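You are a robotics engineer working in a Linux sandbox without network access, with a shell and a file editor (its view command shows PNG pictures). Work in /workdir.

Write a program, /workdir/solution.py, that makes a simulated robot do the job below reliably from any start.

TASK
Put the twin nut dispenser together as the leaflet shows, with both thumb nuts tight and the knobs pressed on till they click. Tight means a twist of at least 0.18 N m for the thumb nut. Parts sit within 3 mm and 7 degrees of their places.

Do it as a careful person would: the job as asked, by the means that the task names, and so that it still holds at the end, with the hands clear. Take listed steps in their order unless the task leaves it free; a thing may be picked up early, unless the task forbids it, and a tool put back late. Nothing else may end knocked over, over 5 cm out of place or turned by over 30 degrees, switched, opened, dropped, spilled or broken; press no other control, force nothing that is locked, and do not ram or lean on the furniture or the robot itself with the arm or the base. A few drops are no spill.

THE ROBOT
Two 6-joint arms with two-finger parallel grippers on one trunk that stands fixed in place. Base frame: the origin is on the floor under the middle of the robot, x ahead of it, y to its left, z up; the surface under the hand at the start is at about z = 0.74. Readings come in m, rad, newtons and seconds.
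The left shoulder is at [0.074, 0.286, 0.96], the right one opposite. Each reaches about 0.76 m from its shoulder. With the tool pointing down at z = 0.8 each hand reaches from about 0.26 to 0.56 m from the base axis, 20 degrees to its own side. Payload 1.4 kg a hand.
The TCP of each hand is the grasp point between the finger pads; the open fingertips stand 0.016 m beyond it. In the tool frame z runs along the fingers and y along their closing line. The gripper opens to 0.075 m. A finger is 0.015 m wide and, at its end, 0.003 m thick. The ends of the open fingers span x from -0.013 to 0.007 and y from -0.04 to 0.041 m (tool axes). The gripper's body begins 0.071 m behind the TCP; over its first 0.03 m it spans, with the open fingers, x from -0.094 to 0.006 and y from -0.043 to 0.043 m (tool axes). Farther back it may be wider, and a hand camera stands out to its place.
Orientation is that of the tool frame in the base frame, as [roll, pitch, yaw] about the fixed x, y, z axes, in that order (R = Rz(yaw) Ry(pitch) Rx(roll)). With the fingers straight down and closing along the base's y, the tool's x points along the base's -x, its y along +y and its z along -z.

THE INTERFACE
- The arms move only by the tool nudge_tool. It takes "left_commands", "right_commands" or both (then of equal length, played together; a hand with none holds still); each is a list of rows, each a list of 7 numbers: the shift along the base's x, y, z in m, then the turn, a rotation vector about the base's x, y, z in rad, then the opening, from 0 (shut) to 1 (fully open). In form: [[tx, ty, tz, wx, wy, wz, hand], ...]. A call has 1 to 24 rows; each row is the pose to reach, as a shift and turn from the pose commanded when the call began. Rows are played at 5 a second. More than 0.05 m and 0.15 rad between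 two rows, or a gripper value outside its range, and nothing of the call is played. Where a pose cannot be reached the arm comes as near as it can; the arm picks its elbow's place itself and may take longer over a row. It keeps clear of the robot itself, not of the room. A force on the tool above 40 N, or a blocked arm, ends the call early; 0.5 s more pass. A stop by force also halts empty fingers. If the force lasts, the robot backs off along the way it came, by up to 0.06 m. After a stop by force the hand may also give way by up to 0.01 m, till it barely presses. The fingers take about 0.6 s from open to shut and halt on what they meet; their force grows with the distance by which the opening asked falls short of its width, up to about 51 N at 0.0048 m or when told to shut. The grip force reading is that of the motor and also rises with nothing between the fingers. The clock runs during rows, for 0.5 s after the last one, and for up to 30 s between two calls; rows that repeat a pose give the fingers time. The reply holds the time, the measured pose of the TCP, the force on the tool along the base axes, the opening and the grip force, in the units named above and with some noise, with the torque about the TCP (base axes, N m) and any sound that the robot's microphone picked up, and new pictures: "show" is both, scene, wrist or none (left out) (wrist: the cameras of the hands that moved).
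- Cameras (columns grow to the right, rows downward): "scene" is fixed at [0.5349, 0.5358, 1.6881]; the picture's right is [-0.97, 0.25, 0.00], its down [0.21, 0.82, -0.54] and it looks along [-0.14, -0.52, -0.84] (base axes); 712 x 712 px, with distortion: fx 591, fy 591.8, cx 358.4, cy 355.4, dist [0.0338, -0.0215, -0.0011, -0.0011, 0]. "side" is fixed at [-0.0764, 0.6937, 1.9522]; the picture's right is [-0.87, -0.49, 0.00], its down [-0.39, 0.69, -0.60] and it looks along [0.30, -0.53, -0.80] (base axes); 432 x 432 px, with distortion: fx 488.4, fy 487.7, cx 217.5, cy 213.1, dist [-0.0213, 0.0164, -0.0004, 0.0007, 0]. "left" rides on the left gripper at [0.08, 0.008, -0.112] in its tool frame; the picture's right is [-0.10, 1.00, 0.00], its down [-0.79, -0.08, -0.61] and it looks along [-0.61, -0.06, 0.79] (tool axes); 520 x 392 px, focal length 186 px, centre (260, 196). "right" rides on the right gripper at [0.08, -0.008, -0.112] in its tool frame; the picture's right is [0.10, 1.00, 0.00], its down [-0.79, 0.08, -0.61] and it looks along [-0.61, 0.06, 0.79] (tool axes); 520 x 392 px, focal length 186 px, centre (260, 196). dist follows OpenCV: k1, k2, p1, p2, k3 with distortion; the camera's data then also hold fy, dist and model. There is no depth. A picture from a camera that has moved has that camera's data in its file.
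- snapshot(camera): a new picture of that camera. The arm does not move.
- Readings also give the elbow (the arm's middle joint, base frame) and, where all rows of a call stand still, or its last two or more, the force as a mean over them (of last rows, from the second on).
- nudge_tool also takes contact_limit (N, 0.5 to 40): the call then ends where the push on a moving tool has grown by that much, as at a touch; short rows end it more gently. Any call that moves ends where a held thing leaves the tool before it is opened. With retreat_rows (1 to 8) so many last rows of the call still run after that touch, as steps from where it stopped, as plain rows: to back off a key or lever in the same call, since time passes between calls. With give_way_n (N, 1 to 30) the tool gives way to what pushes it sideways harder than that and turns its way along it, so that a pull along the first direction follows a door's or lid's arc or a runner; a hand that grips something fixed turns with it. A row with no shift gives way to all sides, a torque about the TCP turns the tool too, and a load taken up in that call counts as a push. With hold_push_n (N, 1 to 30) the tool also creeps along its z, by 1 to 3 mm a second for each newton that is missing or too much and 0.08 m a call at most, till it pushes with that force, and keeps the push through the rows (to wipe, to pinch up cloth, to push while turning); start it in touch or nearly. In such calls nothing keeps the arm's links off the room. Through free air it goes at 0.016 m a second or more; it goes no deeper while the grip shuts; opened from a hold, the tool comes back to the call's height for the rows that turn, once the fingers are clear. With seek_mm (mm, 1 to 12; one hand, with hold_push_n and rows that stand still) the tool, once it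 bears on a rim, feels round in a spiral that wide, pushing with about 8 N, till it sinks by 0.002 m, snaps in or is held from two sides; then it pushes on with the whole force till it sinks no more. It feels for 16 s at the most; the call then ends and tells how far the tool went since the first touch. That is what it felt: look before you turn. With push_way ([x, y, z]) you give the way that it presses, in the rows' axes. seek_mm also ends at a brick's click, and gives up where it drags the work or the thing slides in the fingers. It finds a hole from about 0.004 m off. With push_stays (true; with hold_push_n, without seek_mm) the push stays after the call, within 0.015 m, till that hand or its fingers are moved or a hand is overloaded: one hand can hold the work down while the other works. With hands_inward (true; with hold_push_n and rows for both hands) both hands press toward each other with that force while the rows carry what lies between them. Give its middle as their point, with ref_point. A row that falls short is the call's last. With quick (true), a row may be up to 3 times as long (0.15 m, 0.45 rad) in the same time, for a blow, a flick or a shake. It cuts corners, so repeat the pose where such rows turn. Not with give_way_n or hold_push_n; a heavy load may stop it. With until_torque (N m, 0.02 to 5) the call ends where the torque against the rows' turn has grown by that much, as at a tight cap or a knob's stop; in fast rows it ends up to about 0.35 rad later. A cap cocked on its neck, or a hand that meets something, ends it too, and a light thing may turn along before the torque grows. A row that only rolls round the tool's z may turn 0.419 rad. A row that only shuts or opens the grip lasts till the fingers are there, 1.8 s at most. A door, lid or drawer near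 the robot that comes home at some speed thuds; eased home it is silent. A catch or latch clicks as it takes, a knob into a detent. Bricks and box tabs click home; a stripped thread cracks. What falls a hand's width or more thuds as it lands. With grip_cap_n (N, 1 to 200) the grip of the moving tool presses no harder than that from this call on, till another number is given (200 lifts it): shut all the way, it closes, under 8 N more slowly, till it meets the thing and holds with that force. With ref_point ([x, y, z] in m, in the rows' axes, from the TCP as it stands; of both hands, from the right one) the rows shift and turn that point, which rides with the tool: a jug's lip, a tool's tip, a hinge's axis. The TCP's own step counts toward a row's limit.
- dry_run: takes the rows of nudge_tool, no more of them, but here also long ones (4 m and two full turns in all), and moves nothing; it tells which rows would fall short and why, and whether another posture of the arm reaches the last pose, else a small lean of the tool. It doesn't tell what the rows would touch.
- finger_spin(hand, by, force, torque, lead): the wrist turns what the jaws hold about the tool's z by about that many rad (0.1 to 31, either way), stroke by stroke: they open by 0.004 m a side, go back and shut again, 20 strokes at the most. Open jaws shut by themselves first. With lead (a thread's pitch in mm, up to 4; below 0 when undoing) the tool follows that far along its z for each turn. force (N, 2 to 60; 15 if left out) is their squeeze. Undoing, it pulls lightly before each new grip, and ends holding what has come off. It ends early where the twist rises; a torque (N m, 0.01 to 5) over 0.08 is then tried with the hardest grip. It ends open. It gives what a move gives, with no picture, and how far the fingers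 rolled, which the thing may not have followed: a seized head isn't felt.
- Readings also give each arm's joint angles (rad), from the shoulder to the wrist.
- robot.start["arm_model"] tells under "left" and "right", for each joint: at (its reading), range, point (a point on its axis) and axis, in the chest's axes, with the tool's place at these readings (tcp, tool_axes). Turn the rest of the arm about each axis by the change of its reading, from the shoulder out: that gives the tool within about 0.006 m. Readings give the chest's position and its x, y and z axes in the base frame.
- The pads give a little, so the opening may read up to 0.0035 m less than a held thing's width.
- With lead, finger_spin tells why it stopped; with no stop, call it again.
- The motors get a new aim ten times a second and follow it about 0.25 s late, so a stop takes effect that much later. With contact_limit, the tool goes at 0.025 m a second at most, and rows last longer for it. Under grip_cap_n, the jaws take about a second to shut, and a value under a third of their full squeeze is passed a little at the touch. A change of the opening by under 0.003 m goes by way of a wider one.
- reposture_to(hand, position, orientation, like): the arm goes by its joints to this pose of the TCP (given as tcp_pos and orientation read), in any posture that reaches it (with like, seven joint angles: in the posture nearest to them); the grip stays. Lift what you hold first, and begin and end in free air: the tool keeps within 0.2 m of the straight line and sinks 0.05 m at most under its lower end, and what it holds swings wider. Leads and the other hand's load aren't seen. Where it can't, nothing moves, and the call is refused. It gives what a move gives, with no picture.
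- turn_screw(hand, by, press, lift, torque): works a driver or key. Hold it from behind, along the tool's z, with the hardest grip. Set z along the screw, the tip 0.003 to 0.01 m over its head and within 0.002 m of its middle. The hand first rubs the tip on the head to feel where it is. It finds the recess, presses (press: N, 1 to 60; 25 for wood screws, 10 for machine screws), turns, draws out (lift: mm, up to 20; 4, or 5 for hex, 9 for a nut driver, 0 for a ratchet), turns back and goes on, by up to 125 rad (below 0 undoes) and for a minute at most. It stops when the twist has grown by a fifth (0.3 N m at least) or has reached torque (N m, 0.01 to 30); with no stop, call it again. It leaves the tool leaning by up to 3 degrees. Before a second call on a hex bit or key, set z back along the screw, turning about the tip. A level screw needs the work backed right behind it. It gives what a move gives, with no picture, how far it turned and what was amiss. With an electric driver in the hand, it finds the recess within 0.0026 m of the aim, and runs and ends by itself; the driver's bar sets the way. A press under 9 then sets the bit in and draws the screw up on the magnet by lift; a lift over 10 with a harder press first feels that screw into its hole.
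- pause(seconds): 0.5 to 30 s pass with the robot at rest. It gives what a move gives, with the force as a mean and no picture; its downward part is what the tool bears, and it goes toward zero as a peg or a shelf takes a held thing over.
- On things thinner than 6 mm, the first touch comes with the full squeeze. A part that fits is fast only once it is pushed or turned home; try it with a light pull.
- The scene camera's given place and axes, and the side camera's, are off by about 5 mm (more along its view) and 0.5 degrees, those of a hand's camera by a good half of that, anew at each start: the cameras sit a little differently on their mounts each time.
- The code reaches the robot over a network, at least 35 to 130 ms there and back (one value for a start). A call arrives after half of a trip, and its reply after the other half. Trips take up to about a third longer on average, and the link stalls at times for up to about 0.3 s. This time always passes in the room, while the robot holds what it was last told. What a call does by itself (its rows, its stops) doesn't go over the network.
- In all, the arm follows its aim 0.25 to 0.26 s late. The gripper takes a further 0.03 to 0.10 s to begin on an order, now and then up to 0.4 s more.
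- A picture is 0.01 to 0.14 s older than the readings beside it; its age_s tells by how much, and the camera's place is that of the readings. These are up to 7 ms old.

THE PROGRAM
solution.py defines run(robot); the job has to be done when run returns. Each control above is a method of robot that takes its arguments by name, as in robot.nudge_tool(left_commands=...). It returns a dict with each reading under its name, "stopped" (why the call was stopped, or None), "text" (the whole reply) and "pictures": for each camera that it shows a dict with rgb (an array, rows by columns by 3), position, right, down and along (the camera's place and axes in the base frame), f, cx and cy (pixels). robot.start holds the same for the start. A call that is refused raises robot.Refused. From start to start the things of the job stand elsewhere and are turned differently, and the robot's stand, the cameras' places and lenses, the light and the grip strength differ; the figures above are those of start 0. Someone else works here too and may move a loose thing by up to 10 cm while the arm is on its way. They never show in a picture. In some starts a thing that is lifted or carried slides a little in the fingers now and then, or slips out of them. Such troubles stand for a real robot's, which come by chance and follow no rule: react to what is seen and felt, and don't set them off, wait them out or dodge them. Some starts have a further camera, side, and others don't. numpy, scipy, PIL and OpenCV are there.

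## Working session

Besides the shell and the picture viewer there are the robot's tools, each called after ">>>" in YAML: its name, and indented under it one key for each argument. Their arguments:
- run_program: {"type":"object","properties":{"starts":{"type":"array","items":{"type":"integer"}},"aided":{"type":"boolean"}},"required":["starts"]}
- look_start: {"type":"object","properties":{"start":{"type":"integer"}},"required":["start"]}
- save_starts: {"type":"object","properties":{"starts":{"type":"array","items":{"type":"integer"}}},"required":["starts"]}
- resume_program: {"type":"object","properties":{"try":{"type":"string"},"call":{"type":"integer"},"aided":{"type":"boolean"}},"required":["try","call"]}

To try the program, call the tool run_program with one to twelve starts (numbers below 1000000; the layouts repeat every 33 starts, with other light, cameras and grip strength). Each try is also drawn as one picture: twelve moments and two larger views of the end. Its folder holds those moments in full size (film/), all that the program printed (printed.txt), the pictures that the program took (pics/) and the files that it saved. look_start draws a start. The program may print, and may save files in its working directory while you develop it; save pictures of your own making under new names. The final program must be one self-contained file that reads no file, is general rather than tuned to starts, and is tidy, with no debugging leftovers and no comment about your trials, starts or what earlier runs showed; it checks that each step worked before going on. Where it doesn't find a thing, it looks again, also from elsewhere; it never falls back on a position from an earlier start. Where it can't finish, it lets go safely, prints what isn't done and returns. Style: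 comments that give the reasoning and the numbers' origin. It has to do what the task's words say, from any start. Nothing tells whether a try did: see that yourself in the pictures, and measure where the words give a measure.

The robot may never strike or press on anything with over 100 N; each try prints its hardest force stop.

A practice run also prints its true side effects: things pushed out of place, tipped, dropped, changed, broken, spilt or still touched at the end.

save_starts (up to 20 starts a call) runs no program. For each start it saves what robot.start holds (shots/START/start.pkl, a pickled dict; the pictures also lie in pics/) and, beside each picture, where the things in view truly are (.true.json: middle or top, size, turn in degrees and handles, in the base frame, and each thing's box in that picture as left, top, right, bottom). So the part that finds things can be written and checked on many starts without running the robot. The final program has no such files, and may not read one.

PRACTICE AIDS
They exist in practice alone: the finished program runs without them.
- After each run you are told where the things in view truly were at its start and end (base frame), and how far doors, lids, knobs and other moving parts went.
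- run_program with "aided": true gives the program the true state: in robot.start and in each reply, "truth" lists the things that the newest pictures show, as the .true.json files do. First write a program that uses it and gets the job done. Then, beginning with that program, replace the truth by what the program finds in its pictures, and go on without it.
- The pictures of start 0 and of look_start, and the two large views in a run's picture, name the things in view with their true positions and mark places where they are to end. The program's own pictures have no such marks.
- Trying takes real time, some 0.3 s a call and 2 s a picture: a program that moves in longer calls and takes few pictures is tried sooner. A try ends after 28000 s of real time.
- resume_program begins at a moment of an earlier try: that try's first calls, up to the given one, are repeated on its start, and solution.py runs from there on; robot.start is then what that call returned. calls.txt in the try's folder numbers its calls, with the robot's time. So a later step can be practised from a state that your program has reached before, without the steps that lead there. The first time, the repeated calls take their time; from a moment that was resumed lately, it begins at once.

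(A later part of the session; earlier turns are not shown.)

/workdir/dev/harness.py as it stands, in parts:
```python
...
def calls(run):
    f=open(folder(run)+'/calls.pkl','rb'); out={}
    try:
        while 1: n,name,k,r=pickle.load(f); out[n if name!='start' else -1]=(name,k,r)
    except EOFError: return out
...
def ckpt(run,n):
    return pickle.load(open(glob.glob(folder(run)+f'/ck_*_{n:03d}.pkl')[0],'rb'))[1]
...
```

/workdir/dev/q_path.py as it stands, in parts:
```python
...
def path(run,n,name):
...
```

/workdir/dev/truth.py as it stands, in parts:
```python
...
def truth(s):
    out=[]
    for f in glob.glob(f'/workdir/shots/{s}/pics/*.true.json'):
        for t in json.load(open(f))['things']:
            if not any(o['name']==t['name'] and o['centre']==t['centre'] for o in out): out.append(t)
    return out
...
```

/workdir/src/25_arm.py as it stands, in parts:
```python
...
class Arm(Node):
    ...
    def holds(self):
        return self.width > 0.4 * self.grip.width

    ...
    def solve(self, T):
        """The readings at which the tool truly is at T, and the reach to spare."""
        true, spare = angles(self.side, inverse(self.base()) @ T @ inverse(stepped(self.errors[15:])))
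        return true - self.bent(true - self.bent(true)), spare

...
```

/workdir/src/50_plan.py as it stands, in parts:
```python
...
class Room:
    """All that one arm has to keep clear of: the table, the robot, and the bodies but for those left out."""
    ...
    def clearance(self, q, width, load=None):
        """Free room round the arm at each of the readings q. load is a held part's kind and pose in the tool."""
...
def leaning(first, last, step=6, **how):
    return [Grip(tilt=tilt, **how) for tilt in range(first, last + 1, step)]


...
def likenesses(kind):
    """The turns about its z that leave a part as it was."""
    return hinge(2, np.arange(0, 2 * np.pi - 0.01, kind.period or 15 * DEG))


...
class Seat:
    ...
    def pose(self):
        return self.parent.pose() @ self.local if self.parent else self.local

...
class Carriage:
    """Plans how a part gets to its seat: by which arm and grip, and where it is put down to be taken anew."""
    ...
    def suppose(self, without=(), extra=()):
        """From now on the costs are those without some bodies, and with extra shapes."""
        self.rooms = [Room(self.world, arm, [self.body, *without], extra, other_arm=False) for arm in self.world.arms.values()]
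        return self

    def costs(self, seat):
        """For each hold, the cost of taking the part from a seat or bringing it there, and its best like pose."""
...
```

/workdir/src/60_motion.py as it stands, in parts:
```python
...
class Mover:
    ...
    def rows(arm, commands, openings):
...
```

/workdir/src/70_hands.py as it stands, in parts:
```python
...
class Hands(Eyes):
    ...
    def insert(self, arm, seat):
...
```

View /workdir/v/a.png

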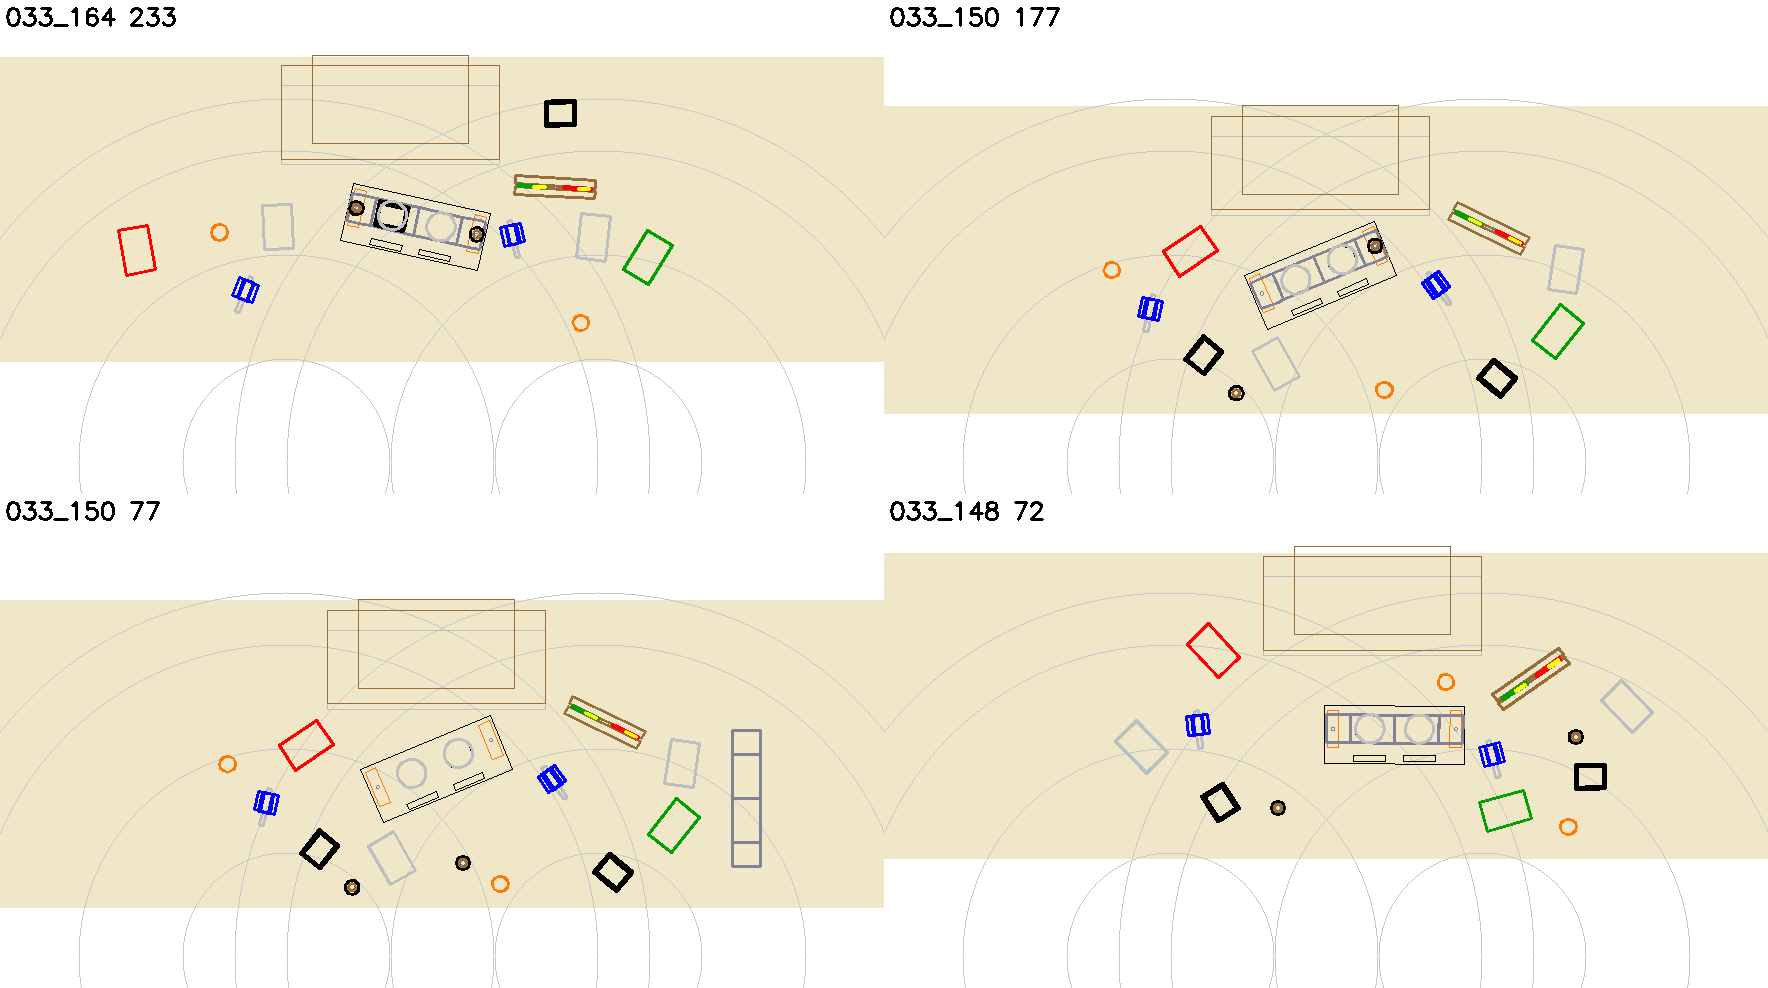

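```bash
cd /workdir && cat > /tmp/t.py <<'EOF'
import sys; sys.path.insert(0,'/workdir/dev')
from harness import *
C=calls('033_148')
for a,b in (81,85),(89,93),(378,382):
  for n in range(a,b+1):
    name,k,r=C[n]; rows=np.array(k['right_commands']); print(n,len(rows),(rows[-1,:3]*1e3).round(1),(rows[-1,3:6]/DEG).round(1),'p',r['right_tcp_pos'],'F',r['right_wrist_force'],'q',r['right_joint angles'])
  print()
for n in 72,80,88,96,104,375,385:
    try: a=ckpt('033_148',n)['world'].arms['right']; print(n,'sag',a.sag*1e3,'band',a.band*1e3,'cmd-q',(a.command-a.q)*1e3)
    except IndexError: pass
d=ckpt('033_164',233); w=d['world']; b=[b for b in w.of(HOUSING) if not b.parent][0]
plan=Carriage(w,b); print(b.pose()[:3,3],plan.taking.min())
for name,wo in ('rack',[w.rack]+[t for t in w.kit if t.parent is w.rack]),('hop',w.of(HOPPER)),('all',[x for x in w.bodies]):
    try: c=plan.suppose(wo if name!='all' else [x for x in w.bodies if x.kind is not LEAFLET]).costs(plan.place)[0]; print(name,c.min(),[(plan.holds[k][0].name,plan.holds[k][1].tilt,plan.holds[k][1].width,c[k].round(1)) for k in np.flatnonzero(np.isfinite(c))])
    except Exception as e: print(e)
EOF
python3 /tmp/t.py
```

```text
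81 21 [  83.1  517.  -255.2] [ 4.2 -5.1 80.2] p [0.3496, 0.0875, 0.802] F [-3.5, -4.9, 0.1] q [0.916, 0.81, 0.0, 1.405, 0.579, 1.562, 0.11]
82 4 [ -8.1 -14.6 -50.3] [-2.3  1.9  0. ] p [0.3446, 0.0802, 0.7602] F [0.6, 0.5, 6.1] q [0.915, 0.888, 0.0, 1.438, 0.511, 1.56, 0.11]
83 2 [ 8.3 11.  15. ] [ 3.1 -2.1 -0. ] p [0.3457, 0.0802, 0.761] F [0.7, 1.1, 2.7] q [0.913, 0.881, 0.0, 1.449, 0.497, 1.56, 0.11]
84 2 [1.4 2.  1.3] [ 1.  -0.2  0.1] p [0.3457, 0.0802, 0.7611] F [1.3, 1.2, 4.4] q [0.911, 0.878, 0.0, 1.457, 0.487, 1.559, 0.11]
85 2 [1.  2.3 0.7] [ 0.9 -0.3  0. ] p [0.3456, 0.0803, 0.761] F [0.5, 0.3, 5.8] q [0.911, 0.873, 0.0, 1.466, 0.478, 1.559, 0.11]

89 21 [  77.   523.6 -259.7] [ 4.6  2.8 80.7] p [0.3492, 0.0881, 0.8013] F [-3.0, -4.5, 0.2] q [0.913, 0.911, 0.0, 1.21, 0.78, 1.553, 0.113]
90 4 [ -5.2 -17.2 -51.3] [-2.5  2.   0.1] p [0.3447, 0.0805, 0.7599] F [-0.5, -0.1, 5.6] q [0.911, 0.984, 0.0, 1.246, 0.712, 1.55, 0.113]
91 2 [ 5.5 11.9 13.5] [ 2.8 -2.2  0.3] p [0.3439, 0.0816, 0.7605] F [0.5, 2.5, 3.2] q [0.913, 0.983, 0.0, 1.246, 0.71, 1.548, 0.112]
92 2 [2.6 1.4 0.7] [ 0.1 -1.1  0.2] p [0.3443, 0.0815, 0.7605] F [1.0, 2.2, 4.6] q [0.913, 0.976, 0.0, 1.257, 0.698, 1.548, 0.106]
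93 2 [1.4 2.2 0.3] [ 0.8 -0.5 -0.5] p [0.3444, 0.0815, 0.7605] F [0.4, 0.1, 3.5] q [0.913, 0.972, 0.0, 1.265, 0.689, 1.548, 0.106]

378 17 [ 363.6  189.5 -269.3] [  0.3 -15.4  66.6] p [0.5901, -0.2304, 0.796] F [-5.8, -0.6, 1.3] q [0.096, 0.97, 0.0, 1.148, 0.625, 1.354, -0.414]
379 4 [-13.3 -12.9 -48.8] [-0.7  2.3 -1. ] p [0.5833, -0.2375, 0.7588] F [-1.9, -0.7, 4.0] q [0.086, 1.025, 0.0, 1.192, 0.555, 1.354, -0.426]
380 2 [13.1  7.1 16.9] [ 1.5 -3.2 -0.4] p [0.5844, -0.237, 0.7596] F [0.7, -0.1, 4.3] q [0.084, 1.025, 0.0, 1.192, 0.552, 1.353, -0.414]
381 2 [ 2.9 -0.2  1.2] [-0.1 -0.9  1. ] p [0.5845, -0.2371, 0.7596] F [1.7, 0.4, 5.7] q [0.084, 1.023, 0.0, 1.194, 0.55, 1.353, -0.417]
382 2 [2.4 0.6 0.7] [ 0.2 -0.6  0.2] p [0.5846, -0.2372, 0.7596] F [-0.7, -0.2, 4.8] q [0.084, 1.021, 0.0, 1.196, 0.546, 1.351, -0.417]

72 sag [ -0.138 -14.282  -6.763 -11.457  -0.685  -0.438] band [ 5.163 24.17  17.519 20.791 10.774  8.49 ] cmd-q [  0.304 -28.49  -18.691  11.372  -1.716  -0.331]
80 sag [0. 0. 0. 0. 0. 0.] band [ 7. 17. 12. 12. 10.  8.] cmd-q [  7.  17. -12. -12.  10.   8.]
88 sag [0. 0. 0. 0. 0. 0.] band [ 7. 17. 12. 12. 10.  8.] cmd-q [  7.  17. -12. -12.  10.   8.]
96 sag [0. 0. 0. 0. 0. 0.] band [ 7. 17. 12. 12. 10.  8.] cmd-q [  7.  17. -12. -12.  10.   8.]
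104 sag [0. 0. 0. 0. 0. 0.] band [ 7. 17. 12. 12. 10.  8.] cmd-q [  7.  17. -12. -12.  10.  -8.]
375 sag [  2.408  14.823 -12.86   13.802  -9.126   3.638] band [ 9.533 19.78  14.697 11.907 12.516  7.904] cmd-q [-11.621   2.591  -2.392  12.215  -3.878   2.048]
385 sag [0. 0. 0. 0. 0. 0.] band [ 7. 17. 12. 12. 10.  8.] cmd-q [  7.  17. -12. -12.  10.   8.]
[ 0.732 -0.227  0.74 ] inf
rack 0.08521220774816757 [('right', 54, 0.058, np.float64(0.9)), ('right', 60, 0.058, np.float64(0.2)), ('right', 66, 0.058, np.float64(0.1))]
hop inf []
all 0.08521220774816757 [('right', 54, 0.058, np.float64(0.9)), ('right', 60, 0.058, np.float64(0.2)), ('right', 66, 0.058, np.float64(0.1))]
```

```bash
cd /workdir && cat > /tmp/t.py <<'EOF'
import sys; sys.path.insert(0,'/workdir/dev')
from harness import *
for s in 148,153,154,159,160,163,164,138,143,157,150,155:
    r=calls('033_%d'%s)[-1][2]; T=r['truth']; T=T['things'] if isinstance(T,dict) else T
    A=truth(s%33); out=[]
    for nm in 'dispenser stand','red hopper lid','green hopper lid','bridge plate':
        a=[t for t in T if t['name']==nm]; b=[t for t in A if t['name']==nm]
        if a and b: out.append('%s %d'%(((np.array(a[0]['centre'])-b[0]['centre'])*1e3).round()[:2],a[0]['yaw']-b[0]['yaw']))
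    print(s,s%33,*out)
d=ckpt('033_164',233); w=d['world']; b=[b for b in w.of(HOUSING) if not b.parent][0]
arm=w.arms['right']; room=Room(w,arm,[b],other_arm=False)
for tip in 44,50,54:
  for y in 0,-8,-14:
    G=leaning(36,66,tip=tip,width=58,y=y); o=[]
    for g in G:
        P=b.pose()@likenesses(HOUSING)@g.T; q,sp=arm.solve(P); k=np.argmax(sp); o.append('%d: sp %3.0f cl %3.0f'%(g.tilt,sp[k]*1e3,room.clearance(q[k:k+1],g.opening)[0]*1e3))
    print(tip,y,' | '.join(o))
EOF
python3 /tmp/t.py
```

```text
148 16 [0. 0.] 0 [0. 0.] 0 [0. 0.] -1 [0. 0.] 0
153 21 [0. 0.] 0 [0. 0.] 0 [0. 0.] 0 [0. 0.] 0
154 22 [0. 0.] 0 [0. 0.] 0 [0. 0.] 0 [0. 0.] 0
159 27 [0. 0.] 0 [0. 0.] 0 [0. 0.] 0 [0. 0.] 0
160 28 [0. 0.] 0 [0. 0.] 0 [0. 0.] 0 [0. 0.] 0
163 31 [0. 0.] 0 [0. 0.] 0 [0. 0.] 0 [0. 0.] 0
164 32 [0. 0.] 0 [0. 0.] 0 [0. 0.] 0 [0. 0.] 0
138 6 [0. 0.] 0 [0. 0.] 0 [0. 0.] 0 [0. 0.] 0
143 11 [0. 0.] 0 [0. 0.] 0 [0. 0.] 0 [0. 0.] 0
157 25 [0. 0.] 0 [0. 0.] 0 [0. 0.] 0 [0. 0.] 0
150 18 [0. 0.] 0 [0. 0.] 0 [0. 0.] 0 [0. 0.] 0
155 23 [0. 0.] 0 [0. 0.] 0 [1. 0.] 0 [0. 0.] 0
44 0 36: sp -48 cl   4 | 42: sp -24 cl  14 | 48: sp  -2 cl   6 | 54: sp  19 cl  -9 | 60: sp  37 cl -15 | 66: sp  52 cl -17
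44 -8 36: sp -40 cl   5 | 42: sp -16 cl  14 | 48: sp   6 cl   8 | 54: sp  27 cl  -4 | 60: sp  45 cl  -7 | 66: sp  60 cl -12
44 -14 36: sp -34 cl   5 | 42: sp -10 cl  15 | 48: sp  12 cl  11 | 54: sp  33 cl   2 | 60: sp  51 cl  -1 | 66: sp  66 cl -12
50 0 36: sp -49 cl   4 | 42: sp -25 cl  13 | 48: sp  -2 cl  12 | 54: sp  19 cl  -4 | 60: sp  37 cl -15 | 66: sp  52 cl -17
50 -8 36: sp -41 cl   4 | 42: sp -17 cl  14 | 48: sp   6 cl  14 | 54: sp  27 cl   0 | 60: sp  45 cl  -7 | 66: sp  60 cl  -9
50 -14 36: sp -35 cl   5 | 42: sp -11 cl  14 | 48: sp  12 cl  16 | 54: sp  32 cl   5 | 60: sp  51 cl  -1 | 66: sp  66 cl  -6
54 0 36: sp -49 cl   4 | 42: sp -25 cl  13 | 48: sp  -2 cl  16 | 54: sp  18 cl  -0 | 60: sp  37 cl -14 | 66: sp  52 cl -17
54 -8 36: sp -41 cl   5 | 42: sp -17 cl  14 | 48: sp   6 cl  17 | 54: sp  26 cl   4 | 60: sp  45 cl  -7 | 66: sp  60 cl  -9
54 -14 36: sp -35 cl   5 | 42: sp -11 cl  14 | 48: sp  11 cl  20 | 54: sp  32 cl   7 | 60: sp  51 cl  -1 | 66: sp  66 cl  -3
```

```bash
cd /workdir && wc -l src/*.py && cat src/10_geom.py src/20_parts.py src/25_arm.py
```

```text
   194 src/10_geom.py
   125 src/20_parts.py
   266 src/25_arm.py
   364 src/30_vision.py
   135 src/35_search.py
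   206 src/40_world.py
   325 src/50_plan.py
   191 src/60_motion.py
    98 src/65_eyes.py
   326 src/70_hands.py
   290 src/80_job.py
  2520 total
import cv2
import numpy as np
from scipy.spatial import KDTree
from scipy.spatial.transform import Rotation

MM = 0.001
DEG = np.pi / 180
EX, EY, EZ = np.eye(3)
TABLE = 0.74
# Materials. VAGUE hides what is behind it but has no edges that could be trusted.
NOTHING, VAGUE, BLACK, ORANGE, METAL, WHITE, BLUE, RED, GREEN, CLEAR, WOOD, YELLOW = range(12)


# ------------------------------------------------------------------ rigid motions

def rot(vector):
    return cv2.Rodrigues(np.asarray(vector, float).reshape(3, 1))[0]


def rotvec(matrix):
    return Rotation.from_matrix(matrix).as_rotvec()


def frame(p=(0, 0, 0), R=None):
    T = np.eye(4)
    T[:3, 3] = p
    if R is not None:
        T[:3, :3] = R
    return T


def turned(vector):
    return frame(R=rot(vector))


def at(x, y, z):
    return frame(np.array([x, y, z]) * MM)


def planar(x, y, z, yaw):
    return frame((x, y, z), rot(yaw * EZ))


def inverse(T):
    return frame(-T[:3, :3].T @ T[:3, 3], T[:3, :3].T)


def apply(T, points):
    """The points moved by T, which may be a stack of poses."""
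    points = np.asarray(points, float)
    shift = T[..., :3, 3] if points.ndim == 1 else T[..., None, :3, 3]
    return points @ np.swapaxes(T[..., :3, :3], -1, -2) + shift


def hinge(axis, angle, place=(0, 0, 0)):
    """Poses at a place, turned about axis 0, 1 or 2 by each of the angles."""
    i, j = (axis + 1) % 3, (axis + 2) % 3
    T = np.tile(frame(place), np.shape(angle) + (1, 1))
    T[..., i, i] = T[..., j, j] = np.cos(angle)
    T[..., j, i] = np.sin(angle)
    T[..., i, j] = -T[..., j, i]
    return T


def adjoint(T):
    """Takes a small step (shift, turn) in T's own axes to the same motion about the outer origin."""
    A = np.kron(np.eye(2), T[:3, :3])
    A[:3, 3:] = np.cross(T[:3, 3], T[:3, :3].T).T
    return A


def stepped(step):
    return frame(step[:3], rot(step[3:]))


def step_of(T):
    return np.r_[T[:3, 3], rotvec(T[:3, :3])]


def shifted(T, shift):
    return frame(shift) @ T


def nudged(T, step):
    """T shifted by step[:3] and turned about its own origin by step[3:], both in the outer axes."""
    return frame(T[:3, 3] + step[:3], rot(step[3:]) @ T[:3, :3])


def difference(A, B):
    """The step that nudges B onto A."""
    return np.r_[A[:3, 3] - B[:3, 3], rotvec(A[:3, :3] @ B[:3, :3].T)]


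def yaw_of(T):
    return np.arctan2(T[1, 0], T[0, 0])


def wrap(angle, period=2 * np.pi):
    return (angle + period / 2) % period - period / 2


def norm(v):
    return float(np.linalg.norm(v))


def ramp(x, zero, one):
    return np.clip((x - zero) / (one - zero), 0, 1)


def spread(shift, turn):
    """Six standard deviations from millimetres and degrees, each one number or three."""
    return np.r_[np.broadcast_to(shift, 3) * MM, np.broadcast_to(turn, 3) * DEG]


# ------------------------------------------------------------------ meshes (given in mm)

def circle(r, z, x=0, y=0, n=24):
    a = (np.arange(n) / n - 1 / 8) * 2 * np.pi
    return np.c_[x + r * np.cos(a), y + r * np.sin(a), np.full(n, z)]


def rectangle(w, d, z, x=0, y=0, n=4):
    corners = np.array([[1, -1], [1, 1], [-1, 1], [-1, -1], [1, -1]]) * [w / 2, d / 2] + [x, y]
    t = np.arange(n) * 4 / n
    return np.c_[np.interp(t, range(5), corners[:, 0]), np.interp(t, range(5), corners[:, 1]), np.full(n, z)]


def loft(stuff, *rings, tube=False):
    """A solid skinned over rings that run up its outside (and, for a tube, down its inside)."""
    n, m = len(rings[0]), len(rings)
    faces = []
    for k in range(m if tube else m - 1):
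        a, b = k * n, (k + 1) % m * n
        for i in range(n):
            j = (i + 1) % n
            faces += [(a + i, a + j, b + j), (a + i, b + j, b + i)]
    if not tube:
        top = (m - 1) * n
        for i in range(1, n - 1):
            faces += [(0, i + 1, i), (top, top + i, top + i + 1)]
    return np.vstack(rings), np.array(faces), stuff


def block(stuff, x0, x1, y0, y1, z0, z1):
    return loft(stuff, *[rectangle(x1 - x0, y1 - y0, z, (x0 + x1) / 2, (y0 + y1) / 2) for z in (z0, z1)])


def lathe(stuff, profile, x=0, n=24, tube=False):
    return loft(stuff, *[circle(r, z, x, n=n) for r, z in profile], tube=tube)


def stack(stuff, profile, x=0, y=0, tube=False):
    return loft(stuff, *[rectangle(w, d, z, x, y) for w, d, z in profile], tube=tube)


def placed(solid, T):
    return apply(T, solid[0]), solid[1], solid[2]


class Mesh:
    """A union of solids, with the edges that can show in a picture."""

    def __init__(self, *solids):
        starts = np.cumsum([0] + [len(s[0]) for s in solids])
        self.points = np.vstack([s[0] for s in solids]) * MM
        self.faces = np.vstack([s[1] + k for s, k in zip(solids, starts)])
        self.stuff = np.concatenate([np.full(len(s[1]), s[2]) for s in solids])
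        a, b, c = self.points[self.faces].transpose(1, 0, 2)
        self.normals = np.cross(b - a, c - a)
        self.normals /= np.linalg.norm(self.normals, axis=1, keepdims=True) + 1e-18
        sides = {}
        for f, (i, j, k) in enumerate(self.faces.tolist()):
            for pair in (i, j), (j, k), (k, i):
                sides.setdefault((min(pair), max(pair)), []).append(f)
        edges = np.array([(*pair, *fs) for pair, fs in sides.items() if len(fs) == 2])
        bend = np.einsum("ij,ij->i", self.normals[edges[:, 2]], self.normals[edges[:, 3]])
        self.edges = edges[bend < 0.9995]
        # Gentler bends are facets of a round surface: they show only as its outline.
        self.sharp = bend[bend < 0.9995] < np.cos(24 * DEG)
        self.low, self.high = self.points.min(0), self.points.max(0)

    def specks(self, count):
        """Points spread as evenly as can be over the surface, and their materials."""
        random = np.random.default_rng(0)
        corners = self.points[self.faces]
        area = np.linalg.norm(np.cross(corners[:, 1] - corners[:, 0], corners[:, 2] - corners[:, 0]), axis=1)
        area *= np.where(self.stuff == VAGUE, 1e-9, 1)
        faces = random.choice(len(area), 30 * count, p=area / area.sum())
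        points = np.einsum("ij,ijk->ik", random.dirichlet((1, 1, 1), len(faces)), corners[faces])
        chosen, apart = [], np.linalg.norm(points - points.mean(0), axis=1) + 1
        for _ in range(count):
            chosen.append(apart.argmax())
            apart = np.minimum(apart, np.linalg.norm(points - points[chosen[-1]], axis=1))
        return points[chosen], self.stuff[faces[chosen]]


# ------------------------------------------------------------------ the kit
# Sizes are in mm, measured by fitting these models to pictures of the kit. Each part's axes are those that it
# has in the finished dispenser, seen from the front: x to the right, y to the back, z up from its underside.

ALONG_Y = turned(-90 * DEG * EX)
STUD, STATION = 118, 48
DECK, POST_TOP, PLATE_TOP, STUD_TOP = 16, 88, 98, 110


def stand_solids():
    yield stack(BLACK, [(269.5, 112, 3.5), (269.5, 112, DECK - 1.2), (267, 109.5, DECK)], 0, -11.6)
    for s in -1, 1:
        yield stack(ORANGE, [(22, 72, DECK), (22, 52, POST_TOP)], s * STUD)
        yield lathe(METAL, [(3, POST_TOP), (3, STUD_TOP - 1), (2, STUD_TOP)], s * STUD, n=16)
        yield lathe(BLACK, [(27.5, DECK), (27.5, 22.7), (23.4, 22.7), (23.4, DECK)], s * STATION, tube=True)
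        yield stack(BLACK, [(61, 11, DECK), (61, 11, 26), (57, 7, 26), (57, 7, DECK)], s * STATION, -57, True)


def plate_solids():
    for s in -1, 1:
        yield loft(METAL, *[rectangle(85, 54, z, s * 42.5) for z in (0, 9.8)],
                   *[rectangle(33.2, 33.2, z, s * STATION) for z in (9.8, 0)], tube=True)
        yield loft(METAL, *[rectangle(46, 54, z, s * 108, n=16) for z in (0, 9.8)],
                   *[circle(3.6, z, s * STUD, n=16) for z in (9.8, 0)], tube=True)


def housing_solids():
    yield stack(BLACK, [(27, 27, 0), (31.8, 31.8, 2), (31.8, 31.8, 23), (57.8, 47.8, 23), (57.8, 47.8, 36)])
    yield block(VAGUE, -25, 25, -20, 20, 36, 37)
    # The notched walls, section by section; their top is chamfered on the outside.
    top = [(-28.9, 61.4), (-27.4, 63.3), (-7.7, 63.3), (-6.6, 61.4), (-4.31, 57.2), (-4.3, 45.8)]
    sections = [np.array([(x, 19.9, 36), (x, 23.9, 36), (x, 23.9, min(z - 0.01, 61.4)), (x, 22.4 if z > 62 else 23.9, z),
                          (x, 19.9, z)]) for x, z in top + [(-x, z) for x, z in top[::-1]]]
    side = [rectangle(w, 39.8, z, 24.9 + w / 2) for w, z in ((4, 36), (4, 61.4), (2.5, 63.3))]
    for T in hinge(2, [0, np.pi]):
        yield placed(loft(BLACK, *sections), T)
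        yield placed(loft(BLACK, *side), T)


def wheel_solids():
    """The wheel's origin is on its shaft, in the middle of the vanes."""
    solids = [lathe(WHITE, [(2.8, -44.7), (4.1, -43.2), (4.1, -18.2)], n=16), lathe(WHITE, [(4.1, 18.2), (4.1, 27.2)], n=16),
              lathe(BLUE, [(7.8, -18.2), (7.8, 18.2)], n=16)]
    solids += [placed(block(BLUE, -19.8, 19.8, -1.3, 1.3, -18.2, 18.2), turned(k * 60 * DEG * EZ)) for k in range(3)]
    return [placed(solid, ALONG_Y) for solid in solids]


def hopper_solids():
    yield stack(CLEAR, [(64.8, 54.2, 0), (64.8, 54.2, 7.3), (85.5, 55.3, 39.4), (85.5, 55.3, 103.8)])
    yield stack(WHITE, [(85.8, 55.4, 103.8), (85.8, 55.4, 108.1), (85, 54.6, 108.1), (85, 54.6, 103.8)], tube=True)


def lid_solids(colour):
    yield stack(colour, [(74, 43.6, 0), (78.2, 47.8, 2), (78.2, 47.8, 8.5), (87.5, 56.7, 8.5), (87.5, 56.7, 11.8),
                         (35, 12.8, 11.8), (35, 12.8, 26.7), (33.4, 11.2, 27.7)])


def ticket_solids(colour):
    yield block(colour, -27.1, 27.1, -1.7, 1.7, 0, 42)
    yield block(YELLOW, 1.2, 23.7, -1.75, 0, 15.5, 37.2)


def leaflet_solids():
    """An A3 sheet that leans back by 30 degrees, and the foot that it stands on."""
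    yield placed(block(WHITE, -210, 210, 0, 3, 0, 298), hinge(0, -30 * DEG, (0, 0, 2)))
    yield block(VAGUE, -210, 210, 10, 190, 0, 3)
    yield stack(VAGUE, [(300, 170, 3), (300, 10, 200)], 0, 125)


class Kind:
    """A part's shape, and the boxes (x0, x1, y0, y1, z0, z1) that the robot keeps clear of.

    period is the turn about z after which it looks the same (0: it is round); rest is the height of its origin
    where it is laid out."""

    def __init__(self, name, solids, boxes=None, period=360, rest=0):
        self.name, self.solids, self.period, self.rest = name, list(solids), period * DEG, rest * MM
        self.mesh = Mesh(*self.solids)
        self.boxes = np.array(boxes).reshape(-1, 3, 2) * MM if boxes else np.c_[self.mesh.low, self.mesh.high][None]
        self.middle = (self.mesh.low + self.mesh.high) / 2
        self.radius = norm(self.mesh.high - self.mesh.low) / 2
        self.specks, self.speck_stuff = self.mesh.specks(48)


STAND = Kind("stand", stand_solids(), [
    (-135, 135, -68, 45, 0, 16), (-78, 78, -63, 28, 16, 26), (107, 129, -36, 36, 16, 52), (-129, -107, -36, 36, 16, 52),
    (107, 129, -31, 31, 52, 88), (-129, -107, -31, 31, 52, 88), (115, 121, -3, 3, 88, 110), (-121, -115, -3, 3, 88, 110)])
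PLATE = Kind("bridge plate", plate_solids(), period=180)
CUP = Kind("cup", [lathe(WHITE, [(22, 0), (22.4, 8), (27.25, 41.6), (24.7, 41.6), (20, 4)], n=32)], period=0)
NUT = Kind("thumb nut", [lathe(BLACK, [(12.8, 5.4), (12.8, 15.4), (3.2, 15.9), (3.2, 5.4)], tube=True),
                         lathe(WOOD, [(6.9, 0), (6.9, 5.4)], n=16)], period=0)
HOUSING = Kind("housing", housing_solids(), [
    (-15, 15, -15, 15, 0, 23), (-29, 29, -24, 24, 23, 40), (-29, -25, -24, 24, 40, 63), (25, 29, -24, 24, 40, 63),
    (-29, 29, -24, -20, 40, 63), (-29, 29, 20, 24, 40, 63)], 180)
WHEEL = Kind("paddle wheel", wheel_solids(), [(-20, 20, -19, 19, -18, 18), (-4, 4, -45, 27, -4, 4)], rest=17.8)
KNOB = Kind("knob", [lathe(ORANGE, [(15, 0), (15, 12.1), (13.3, 12.6), (13.3, 17.1), (12.6, 18)])], period=0)
HOPPER = Kind("hopper", hopper_solids(),
              [(-33, 33, -28, 28, 0, 10), (-38, 38, -28, 28, 10, 24), (-43, 43, -28, 28, 24, 108)], 180)
LID_BOXES = [(-38, 38, -23, 23, 0, 8), (-44, 44, -28.5, 28.5, 8, 12), (-17, 17, -6, 6, 12, 27)]
RED_LID = Kind("red lid", lid_solids(RED), LID_BOXES, 180)
GREEN_LID = Kind("green lid", lid_solids(GREEN), LID_BOXES, 180)
RED_TICKET = Kind("red ticket", ticket_solids(RED))
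GREEN_TICKET = Kind("green ticket", ticket_solids(GREEN))
RACK = Kind("ticket rack", [block(VAGUE, -77, 77, -18, -3, 0, 18), block(VAGUE, -77, 77, 3, 18, 0, 18)])
LEAFLET = Kind("leaflet", leaflet_solids(), [(-210, 210, 0.577 * z, 190, z, z + 26) for z in range(0, 260, 26)])
TICKETS, LIDS = (RED_TICKET, GREEN_TICKET), (RED_LID, GREEN_LID)


def lying(kind, tip, spin=0):
    """A part on the table with its middle over the origin, spun about its z and then tipped about x (degrees)."""
    T = hinge(0, tip * DEG) @ hinge(2, spin * DEG)
    return shifted(T, -apply(T, kind.middle) * (1, 1, 0) - apply(T, kind.mesh.points)[:, 2].min() * EZ)


# The other ways in which parts come to rest after a fall. The cup's and the nut's angles are those of their flanks.
TOPPLED = {kind: [lying(kind, *turn) for turn in turns] for kind, turns in {
    CUP: [(83,), (180,)], NUT: [(42.5,), (90,), (180,)], KNOB: [(90,), (180,)], HOUSING: [(90,), (90, 90), (180,)],
    HOPPER: [(90,), (90, 90)], RED_TICKET: [(90,), (-90,)], GREEN_TICKET: [(90,), (-90,)]}.items()}


def rests(kind, fallen):
    """The ways in which a part may lie on the table. A ticket cannot stand there."""
    return [frame(kind.rest * EZ)] * (kind not in TICKETS) + (TOPPLED.get(kind, []) if fallen else [])


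# ------------------------------------------------------------------ what is known, and how well

class Node:
    """Something with a pose that the pictures can correct. Its errors fill one slot of the shared covariance."""

    slot, trust = slice(0, 0), 1.0

    def motion(self):
        """How the node moves (about the base's origin) with each of the estimated errors."""
        J = self.parent.motion() if self.parent else np.zeros((6, Belief.SIZE))
        J[:, self.slot] += adjoint(self.pose())[:, :self.slot.stop - self.slot.start]
        return J

    def __init__(self, local, parent=None):
        self.local, self.parent = local, parent

    def pose(self):
        return self.parent.pose() @ self.local if self.parent else self.local

    def correct(self, step):
        self.local = self.local @ stepped(step)

    def root(self):
        return self.parent.root() if self.parent else self


class Body(Node):
    """A thing on the table. trust tells how well the latest pictures bore it out; at 0 its place is not known."""

    def __init__(self, kind, local, parent=None):
        super().__init__(local, parent)
        self.kind, self.trust, self.fallen = kind, 0.0, False
        # The seat that it was last taken from, and the places where it was sought in vain.
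        self.source, self.refuted = None, []

    def middle(self):
        return apply(self.pose(), self.kind.middle)

    def shape(self):
        return self.kind.mesh, self.pose()

    def toppled(self):
        return not self.parent and self.local[2, 2] < 0.9


class Belief:
    """One Kalman filter over the arms' errors, the cameras' mounts and the parts' poses."""

    SIZE = 2 * 21 + 6 * (4 + 20)

    def __init__(self):
        self.P = np.zeros((self.SIZE, self.SIZE))
        self.nodes = []

    def add(self, node, sd):
        start = self.nodes[-1].slot.stop if self.nodes else 0
        node.slot = slice(start, start + len(sd))
        self.nodes.append(node)
        self.loosen(node, sd)
        return node

    def forget(self, node, sd, about=None):
        self.P[node.slot], self.P[:, node.slot] = 0, 0
        self.loosen(node, sd, about)

    def loosen(self, node, sd, about=None):
        """Adds doubt: sd is given in the node's own axes, or in those of the pose about."""
        root = np.diag(sd) if about is None else adjoint(inverse(node.pose()) @ about) * sd
        self.P[node.slot, node.slot] += root @ root.T

    def correct(self, change):
        for node in self.nodes:
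            node.correct(change[node.slot])

    def attach(self, body, parent, pose):
        """From now on the body, at this pose, moves with this parent (None: the table)."""
        F = np.eye(self.SIZE)
        F[body.slot] = adjoint(inverse(pose)) @ (body.motion() - (parent.motion() if parent else 0))
        self.P = F @ self.P @ F.T
        body.parent, body.local = parent, inverse(parent.pose()) @ pose if parent else pose

    def impose(self, body, pose, sd, about):
        """Takes in that the body has this pose on its parent; sd is infinite where that is not known."""
        rows = adjoint(inverse(about) @ body.pose()) / sd[:, None]
        miss = step_of(inverse(about) @ pose @ inverse(body.pose()) @ about) / sd
        H = np.zeros_like(self.P)
        H[body.slot, body.slot] = rows.T @ rows
        self.P = self.narrowed(H)
        self.correct(self.P[:, body.slot] @ rows.T @ miss)

    def narrowed(self, information):
        P = np.linalg.solve(np.eye(self.SIZE) + self.P @ information, self.P)
        return (P + P.T) / 2


# ------------------------------------------------------------------ the arms
# Lengths and joint ranges are those of robot.start["arm_model"]; the left arm mirrors the right.

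LIMITS = np.array([[-2.583, 3.019], [-1.536, 2.059], [0.035, 3.054], [-1.536, 1.536], [0.035, 3.107], [-2.059, 2.059]])
UPPER, FORE, CRANK, WRIST = 0.264, 0.245, 0.06, 0.074
DOWN = turned(np.pi * EY)
FLANGE = at(-44, 0, -166.3) @ DOWN
OPEN = 0.075
# The middle of the fingertips' pads.
PINCH = at(-1, 0, 7)
# Measured on this robot, joint by joint: how far the command has to lead (rad) before friction lets the joint
# follow, how far from its aim the joint then comes to rest, and its torque (N m) for each rad that it trails.
BAND = np.array([7, 17, 12, 12, 10, 8]) * 1e-3
SCATTER = np.array([2.5, 4, 6, 3, 2.5, 2]) * 1e-3
STIFFNESS = np.array([80, 80, 80, 10, 10, 10])
# A finger as the hand's camera shows it, in mm: z, x of its far edge, y of its inner and outer face.
FIN = [(-66, -85, 3.5, 26.5), (-50, -63, 3, 24), (-25, -42, 2, 14.3), (-12, -29, 1, 7.7), (-4, -21, 0.3, 6.2),
       (6, -13, 0.1, 4.1), (14.4, -4, 0, 2.5)]
FINGERS = [Kind("finger", [loft(BLACK, *[rectangle(6.2 - x, y1 - y0, z, (6.2 + x) / 2, s * (y0 + y1) / 2)
                                         for z, x, y0, y1 in FIN]),
                           block(VAGUE, -96, 9, *sorted((0, s * 32)), -82, -62)]) for s in (1, -1)]
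# Boxes round the upper arm, forearm, wrist and hand, to tell what they hide in a picture.
HIDING = {1: Mesh(block(VAGUE, -50, 50, -55, 55, -50, 310)), 2: Mesh(block(VAGUE, -50, 290, -48, 48, -20, 110)),
          3: Mesh(block(VAGUE, -50, 105, -50, 50, -115, 45)),
          5: Mesh(block(VAGUE, -96, 10, -48, 48, -108, -66), block(VAGUE, -84, -4, -40, 40, -175, -100))}
CAMERA_CASE = Mesh(block(VAGUE, 0, 102, -26, 26, -145, -92))
# Balls (x, y, z, radius) that fill the same links of the left arm and one finger, to keep them clear of the room.
# The links' are 5 mm too thick, since they are placed less exactly than the fingers.
BALLS = {
    2: [(x, 0, 60, 47) for x in (0, 60, 120, 180, 245)],
    3: [(0, 0, -50, 47), (62, 0, -74, 47)],
    5: [(x, y, -87, 22) for x in (-10, -44, -78) for y in (-28, 0, 28)]
    + [(-44, 0, -122, 41), (-44, 0, -160, 41), (85, 8, -118, 21), (55, 6, -122, 13), (25, 4, -125, 13)]}
FIN_BALLS = np.array([(x, (y0 + y1) / 2, z, (y1 - y0) / 2) for z, far, y0, y1 in [*FIN, (-38, -53, 2.5, 19)]
                      for x in np.linspace(far + (y1 - y0) / 2, 6.2 - (y1 - y0) / 2, 3)]) * MM
# The robot's own deck, pole and the arms' feet, in the base frame.
TRUNK = np.array([(-82, 163, -433, 433, 798, 862), (-100, 0, -50, 50, 862, 1700),
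                  (15, 105, 255, 345, 862, 950), (15, 105, -345, -255, 862, 950)])
TRUNK_SHAPE = Mesh(*[block(VAGUE, *box) for box in TRUNK]), np.eye(4)


def links(side, q):
    """Frames of the six links for joint angles q (or a stack of them); the last is the tool's."""
    q = np.moveaxis(q, -1, 0)
    frames = [hinge(2, side * q[0], (0.06, -0.3 * side, 0.96))]
    for joint in (hinge(1, q[1], (0.02, 0, 0)), hinge(1, q[2] - np.pi / 2, (0, 0, UPPER)),
                  hinge(1, q[3] - np.pi / 2, (FORE, 0, CRANK)), hinge(0, side * (np.pi / 2 - q[4]), (0, 0, -WRIST)),
                  hinge(2, -side * q[5]) @ FLANGE):
        frames.append(frames[-1] @ joint)
    return frames


def angles(side, T):
    """Joint angles for tool poses T, and the length that the arm has to spare (below 0: out of reach)."""
    T = T @ inverse(FLANGE)
    x, y, z = np.moveaxis(T[..., :3, 3] - (0.06, -0.3 * side, 0.96), -1, 0)
    azimuth = np.arctan2(y, x)
    T = hinge(2, -azimuth) @ T
    pitch, lean = np.arctan2(T[..., 0, 2], T[..., 2, 2]), -np.arcsin(np.clip(T[..., 1, 2], -1, 1))
    T = hinge(0, -lean) @ hinge(1, -pitch) @ T
    out, up = np.hypot(x, y) + WRIST * np.sin(pitch) - 0.02, z + WRIST * np.cos(pitch)
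    far, fore = np.hypot(out, up), np.hypot(FORE, CRANK)
    shoulder = np.arctan2(out, up) - np.arccos(np.clip((UPPER ** 2 + far ** 2 - fore ** 2) / (2 * UPPER * far), -1, 1))
    elbow = np.arccos(np.clip((far ** 2 - UPPER ** 2 - fore ** 2) / (2 * UPPER * fore), -1, 1)) + np.arctan2(CRANK, FORE)
    q = [side * azimuth, shoulder, elbow, wrap(pitch - shoulder - elbow + np.pi), np.pi / 2 - side * lean,
         -side * np.arctan2(T[..., 1, 0], T[..., 0, 0])]
    return np.stack(q, -1), UPPER + fore - far


def levers(q):
    """How strongly the arm's weight bends the shoulder, elbow and wrist."""
    fore = q[..., 1] + q[..., 2] - np.pi / 2
    hand = -0.12 * np.sin(fore + q[..., 3] - np.pi / 2)
    reach = FORE * np.cos(fore) + CRANK * np.sin(fore)
    zero = np.zeros_like(hand)
    return np.stack([zero, UPPER * np.sin(q[..., 1]) + 0.6 * reach + 0.3 * hand, reach + 0.6 * hand, hand, zero, zero], -1)


class Arm(Node):
    """Where an arm truly is for its readings: its foot, its joints' zeros and their bending are estimated,
    and a last small error at the tool (the wobble) that fades as the arm moves on."""

    PRIOR = np.r_[spread(10, 0.8), np.array([2, 2, 2, 3.5, 2.5, 2.5]) * DEG, [0.06] * 3, np.zeros(6)]
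    WOBBLE = spread(0.9, 0.3)

    def __init__(self, name, reply):
        self.name, self.side = name, 1 if name == "right" else -1
        # The part in the hand, how it is held, the seat that it goes to, and how well it fitted the last picture.
        self.parent, self.held, self.grip, self.target, self.fitted = None, None, None, None, 0
        self.foot = np.array([0.06, -0.3 * self.side, 0.96])
        self.errors = np.zeros(21)
        self.read(reply)
        self.command, self.opening, self.load = self.q.copy(), min(self.width, OPEN), np.zeros(6)
        self.unlearn()

    def unlearn(self):
        # Rows are steps from the commanded pose, which is not told: after a stop the arm is astray from it.
        self.astray = False
        # How far each joint hangs off its command and how far friction makes it trail, with their covariance.
        self.sag, self.band = np.zeros(6), BAND.copy()
        self.doubt = [np.eye(2) * (0.2 * band) ** 2 for band in BAND]

    def read(self, reply):
        self.told = frame(reply[self.name + "_tcp_pos"],
                          Rotation.from_euler("xyz", reply[self.name + "_orientation"]).as_matrix())
        # The tool's pose is given with more digits than the joints' angles are.
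        self.q = angles(self.side, self.told)[0]
        self.width = reply[self.name + "_width"]

    def holds(self):
        return self.width > 0.4 * self.grip.width

    def correct(self, step):
        self.errors = self.errors + step

    def base(self):
        return shifted(stepped(self.errors[:6]), self.foot) @ frame(-self.foot)

    def bent(self, q):
        return self.errors[6:12] + levers(q) * np.r_[0, self.errors[12:15], 0, 0]

    def frames(self, q):
        base = self.base()
        frames = [base @ link for link in links(self.side, q + self.bent(q))]
        return frames[:5] + [frames[5] @ stepped(self.errors[15:])]

    def tool(self, q):
        return self.frames(q)[5]

    def pose(self):
        return self.tool(self.q)

    def solve(self, T):
        """The readings at which the tool truly is at T, and the reach to spare."""
        true, spare = angles(self.side, inverse(self.base()) @ T @ inverse(stepped(self.errors[15:])))
        return true - self.bent(true - self.bent(true)), spare

    def screws(self, q):
        """The motion about the base's origin for a turn of each joint."""
        frames = self.frames(q)
        frames[5] = frames[5] @ inverse(FLANGE)
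        signs = self.side, 1, 1, 1, -self.side, -self.side
        return np.array([s * adjoint(T)[:, 3 + axis] for T, axis, s in zip(frames, (2, 1, 1, 1, 0, 2), signs)]).T

    def steering(self, pose):
        """How a pose that rides on the tool moves, in its own axes, for a turn of each joint."""
        return adjoint(inverse(pose)) @ self.screws(self.q)

    def motion(self):
        screws = self.screws(self.q)
        J = np.zeros((6, Belief.SIZE))
        J[:, self.slot] = np.c_[adjoint(frame(self.foot)), screws, (screws * levers(self.q))[:, 1:4], adjoint(self.pose())]
        return J

    def fingers(self):
        return [Body(kind, frame(s * self.width / 2 * EY), self) for kind, s in zip(FINGERS, (1, -1))]

    def shapes(self, own_camera):
        frames = self.frames(self.q)
        return ([(mesh, frames[k]) for k, mesh in HIDING.items()] + [finger.shape() for finger in self.fingers()]
                + [(CAMERA_CASE, frames[5])] * (not own_camera))

    def balls(self, q, width):
        """Centres and radii of the balls that fill the arm; the fingers' come last."""
        frames = self.frames(q)
        groups = [(frames[k], np.array(balls) * (1, -self.side, 1, 1) * MM) for k, balls in BALLS.items()]
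        groups += [(frames[5], (FIN_BALLS + (0, width / 2, 0, 0)) * (1, s, 1, 1)) for s in (1, -1)]
        return (np.concatenate([apply(T, balls[:, :3]) for T, balls in groups], -2),
                np.concatenate([balls[:, 3] for _, balls in groups]))
```

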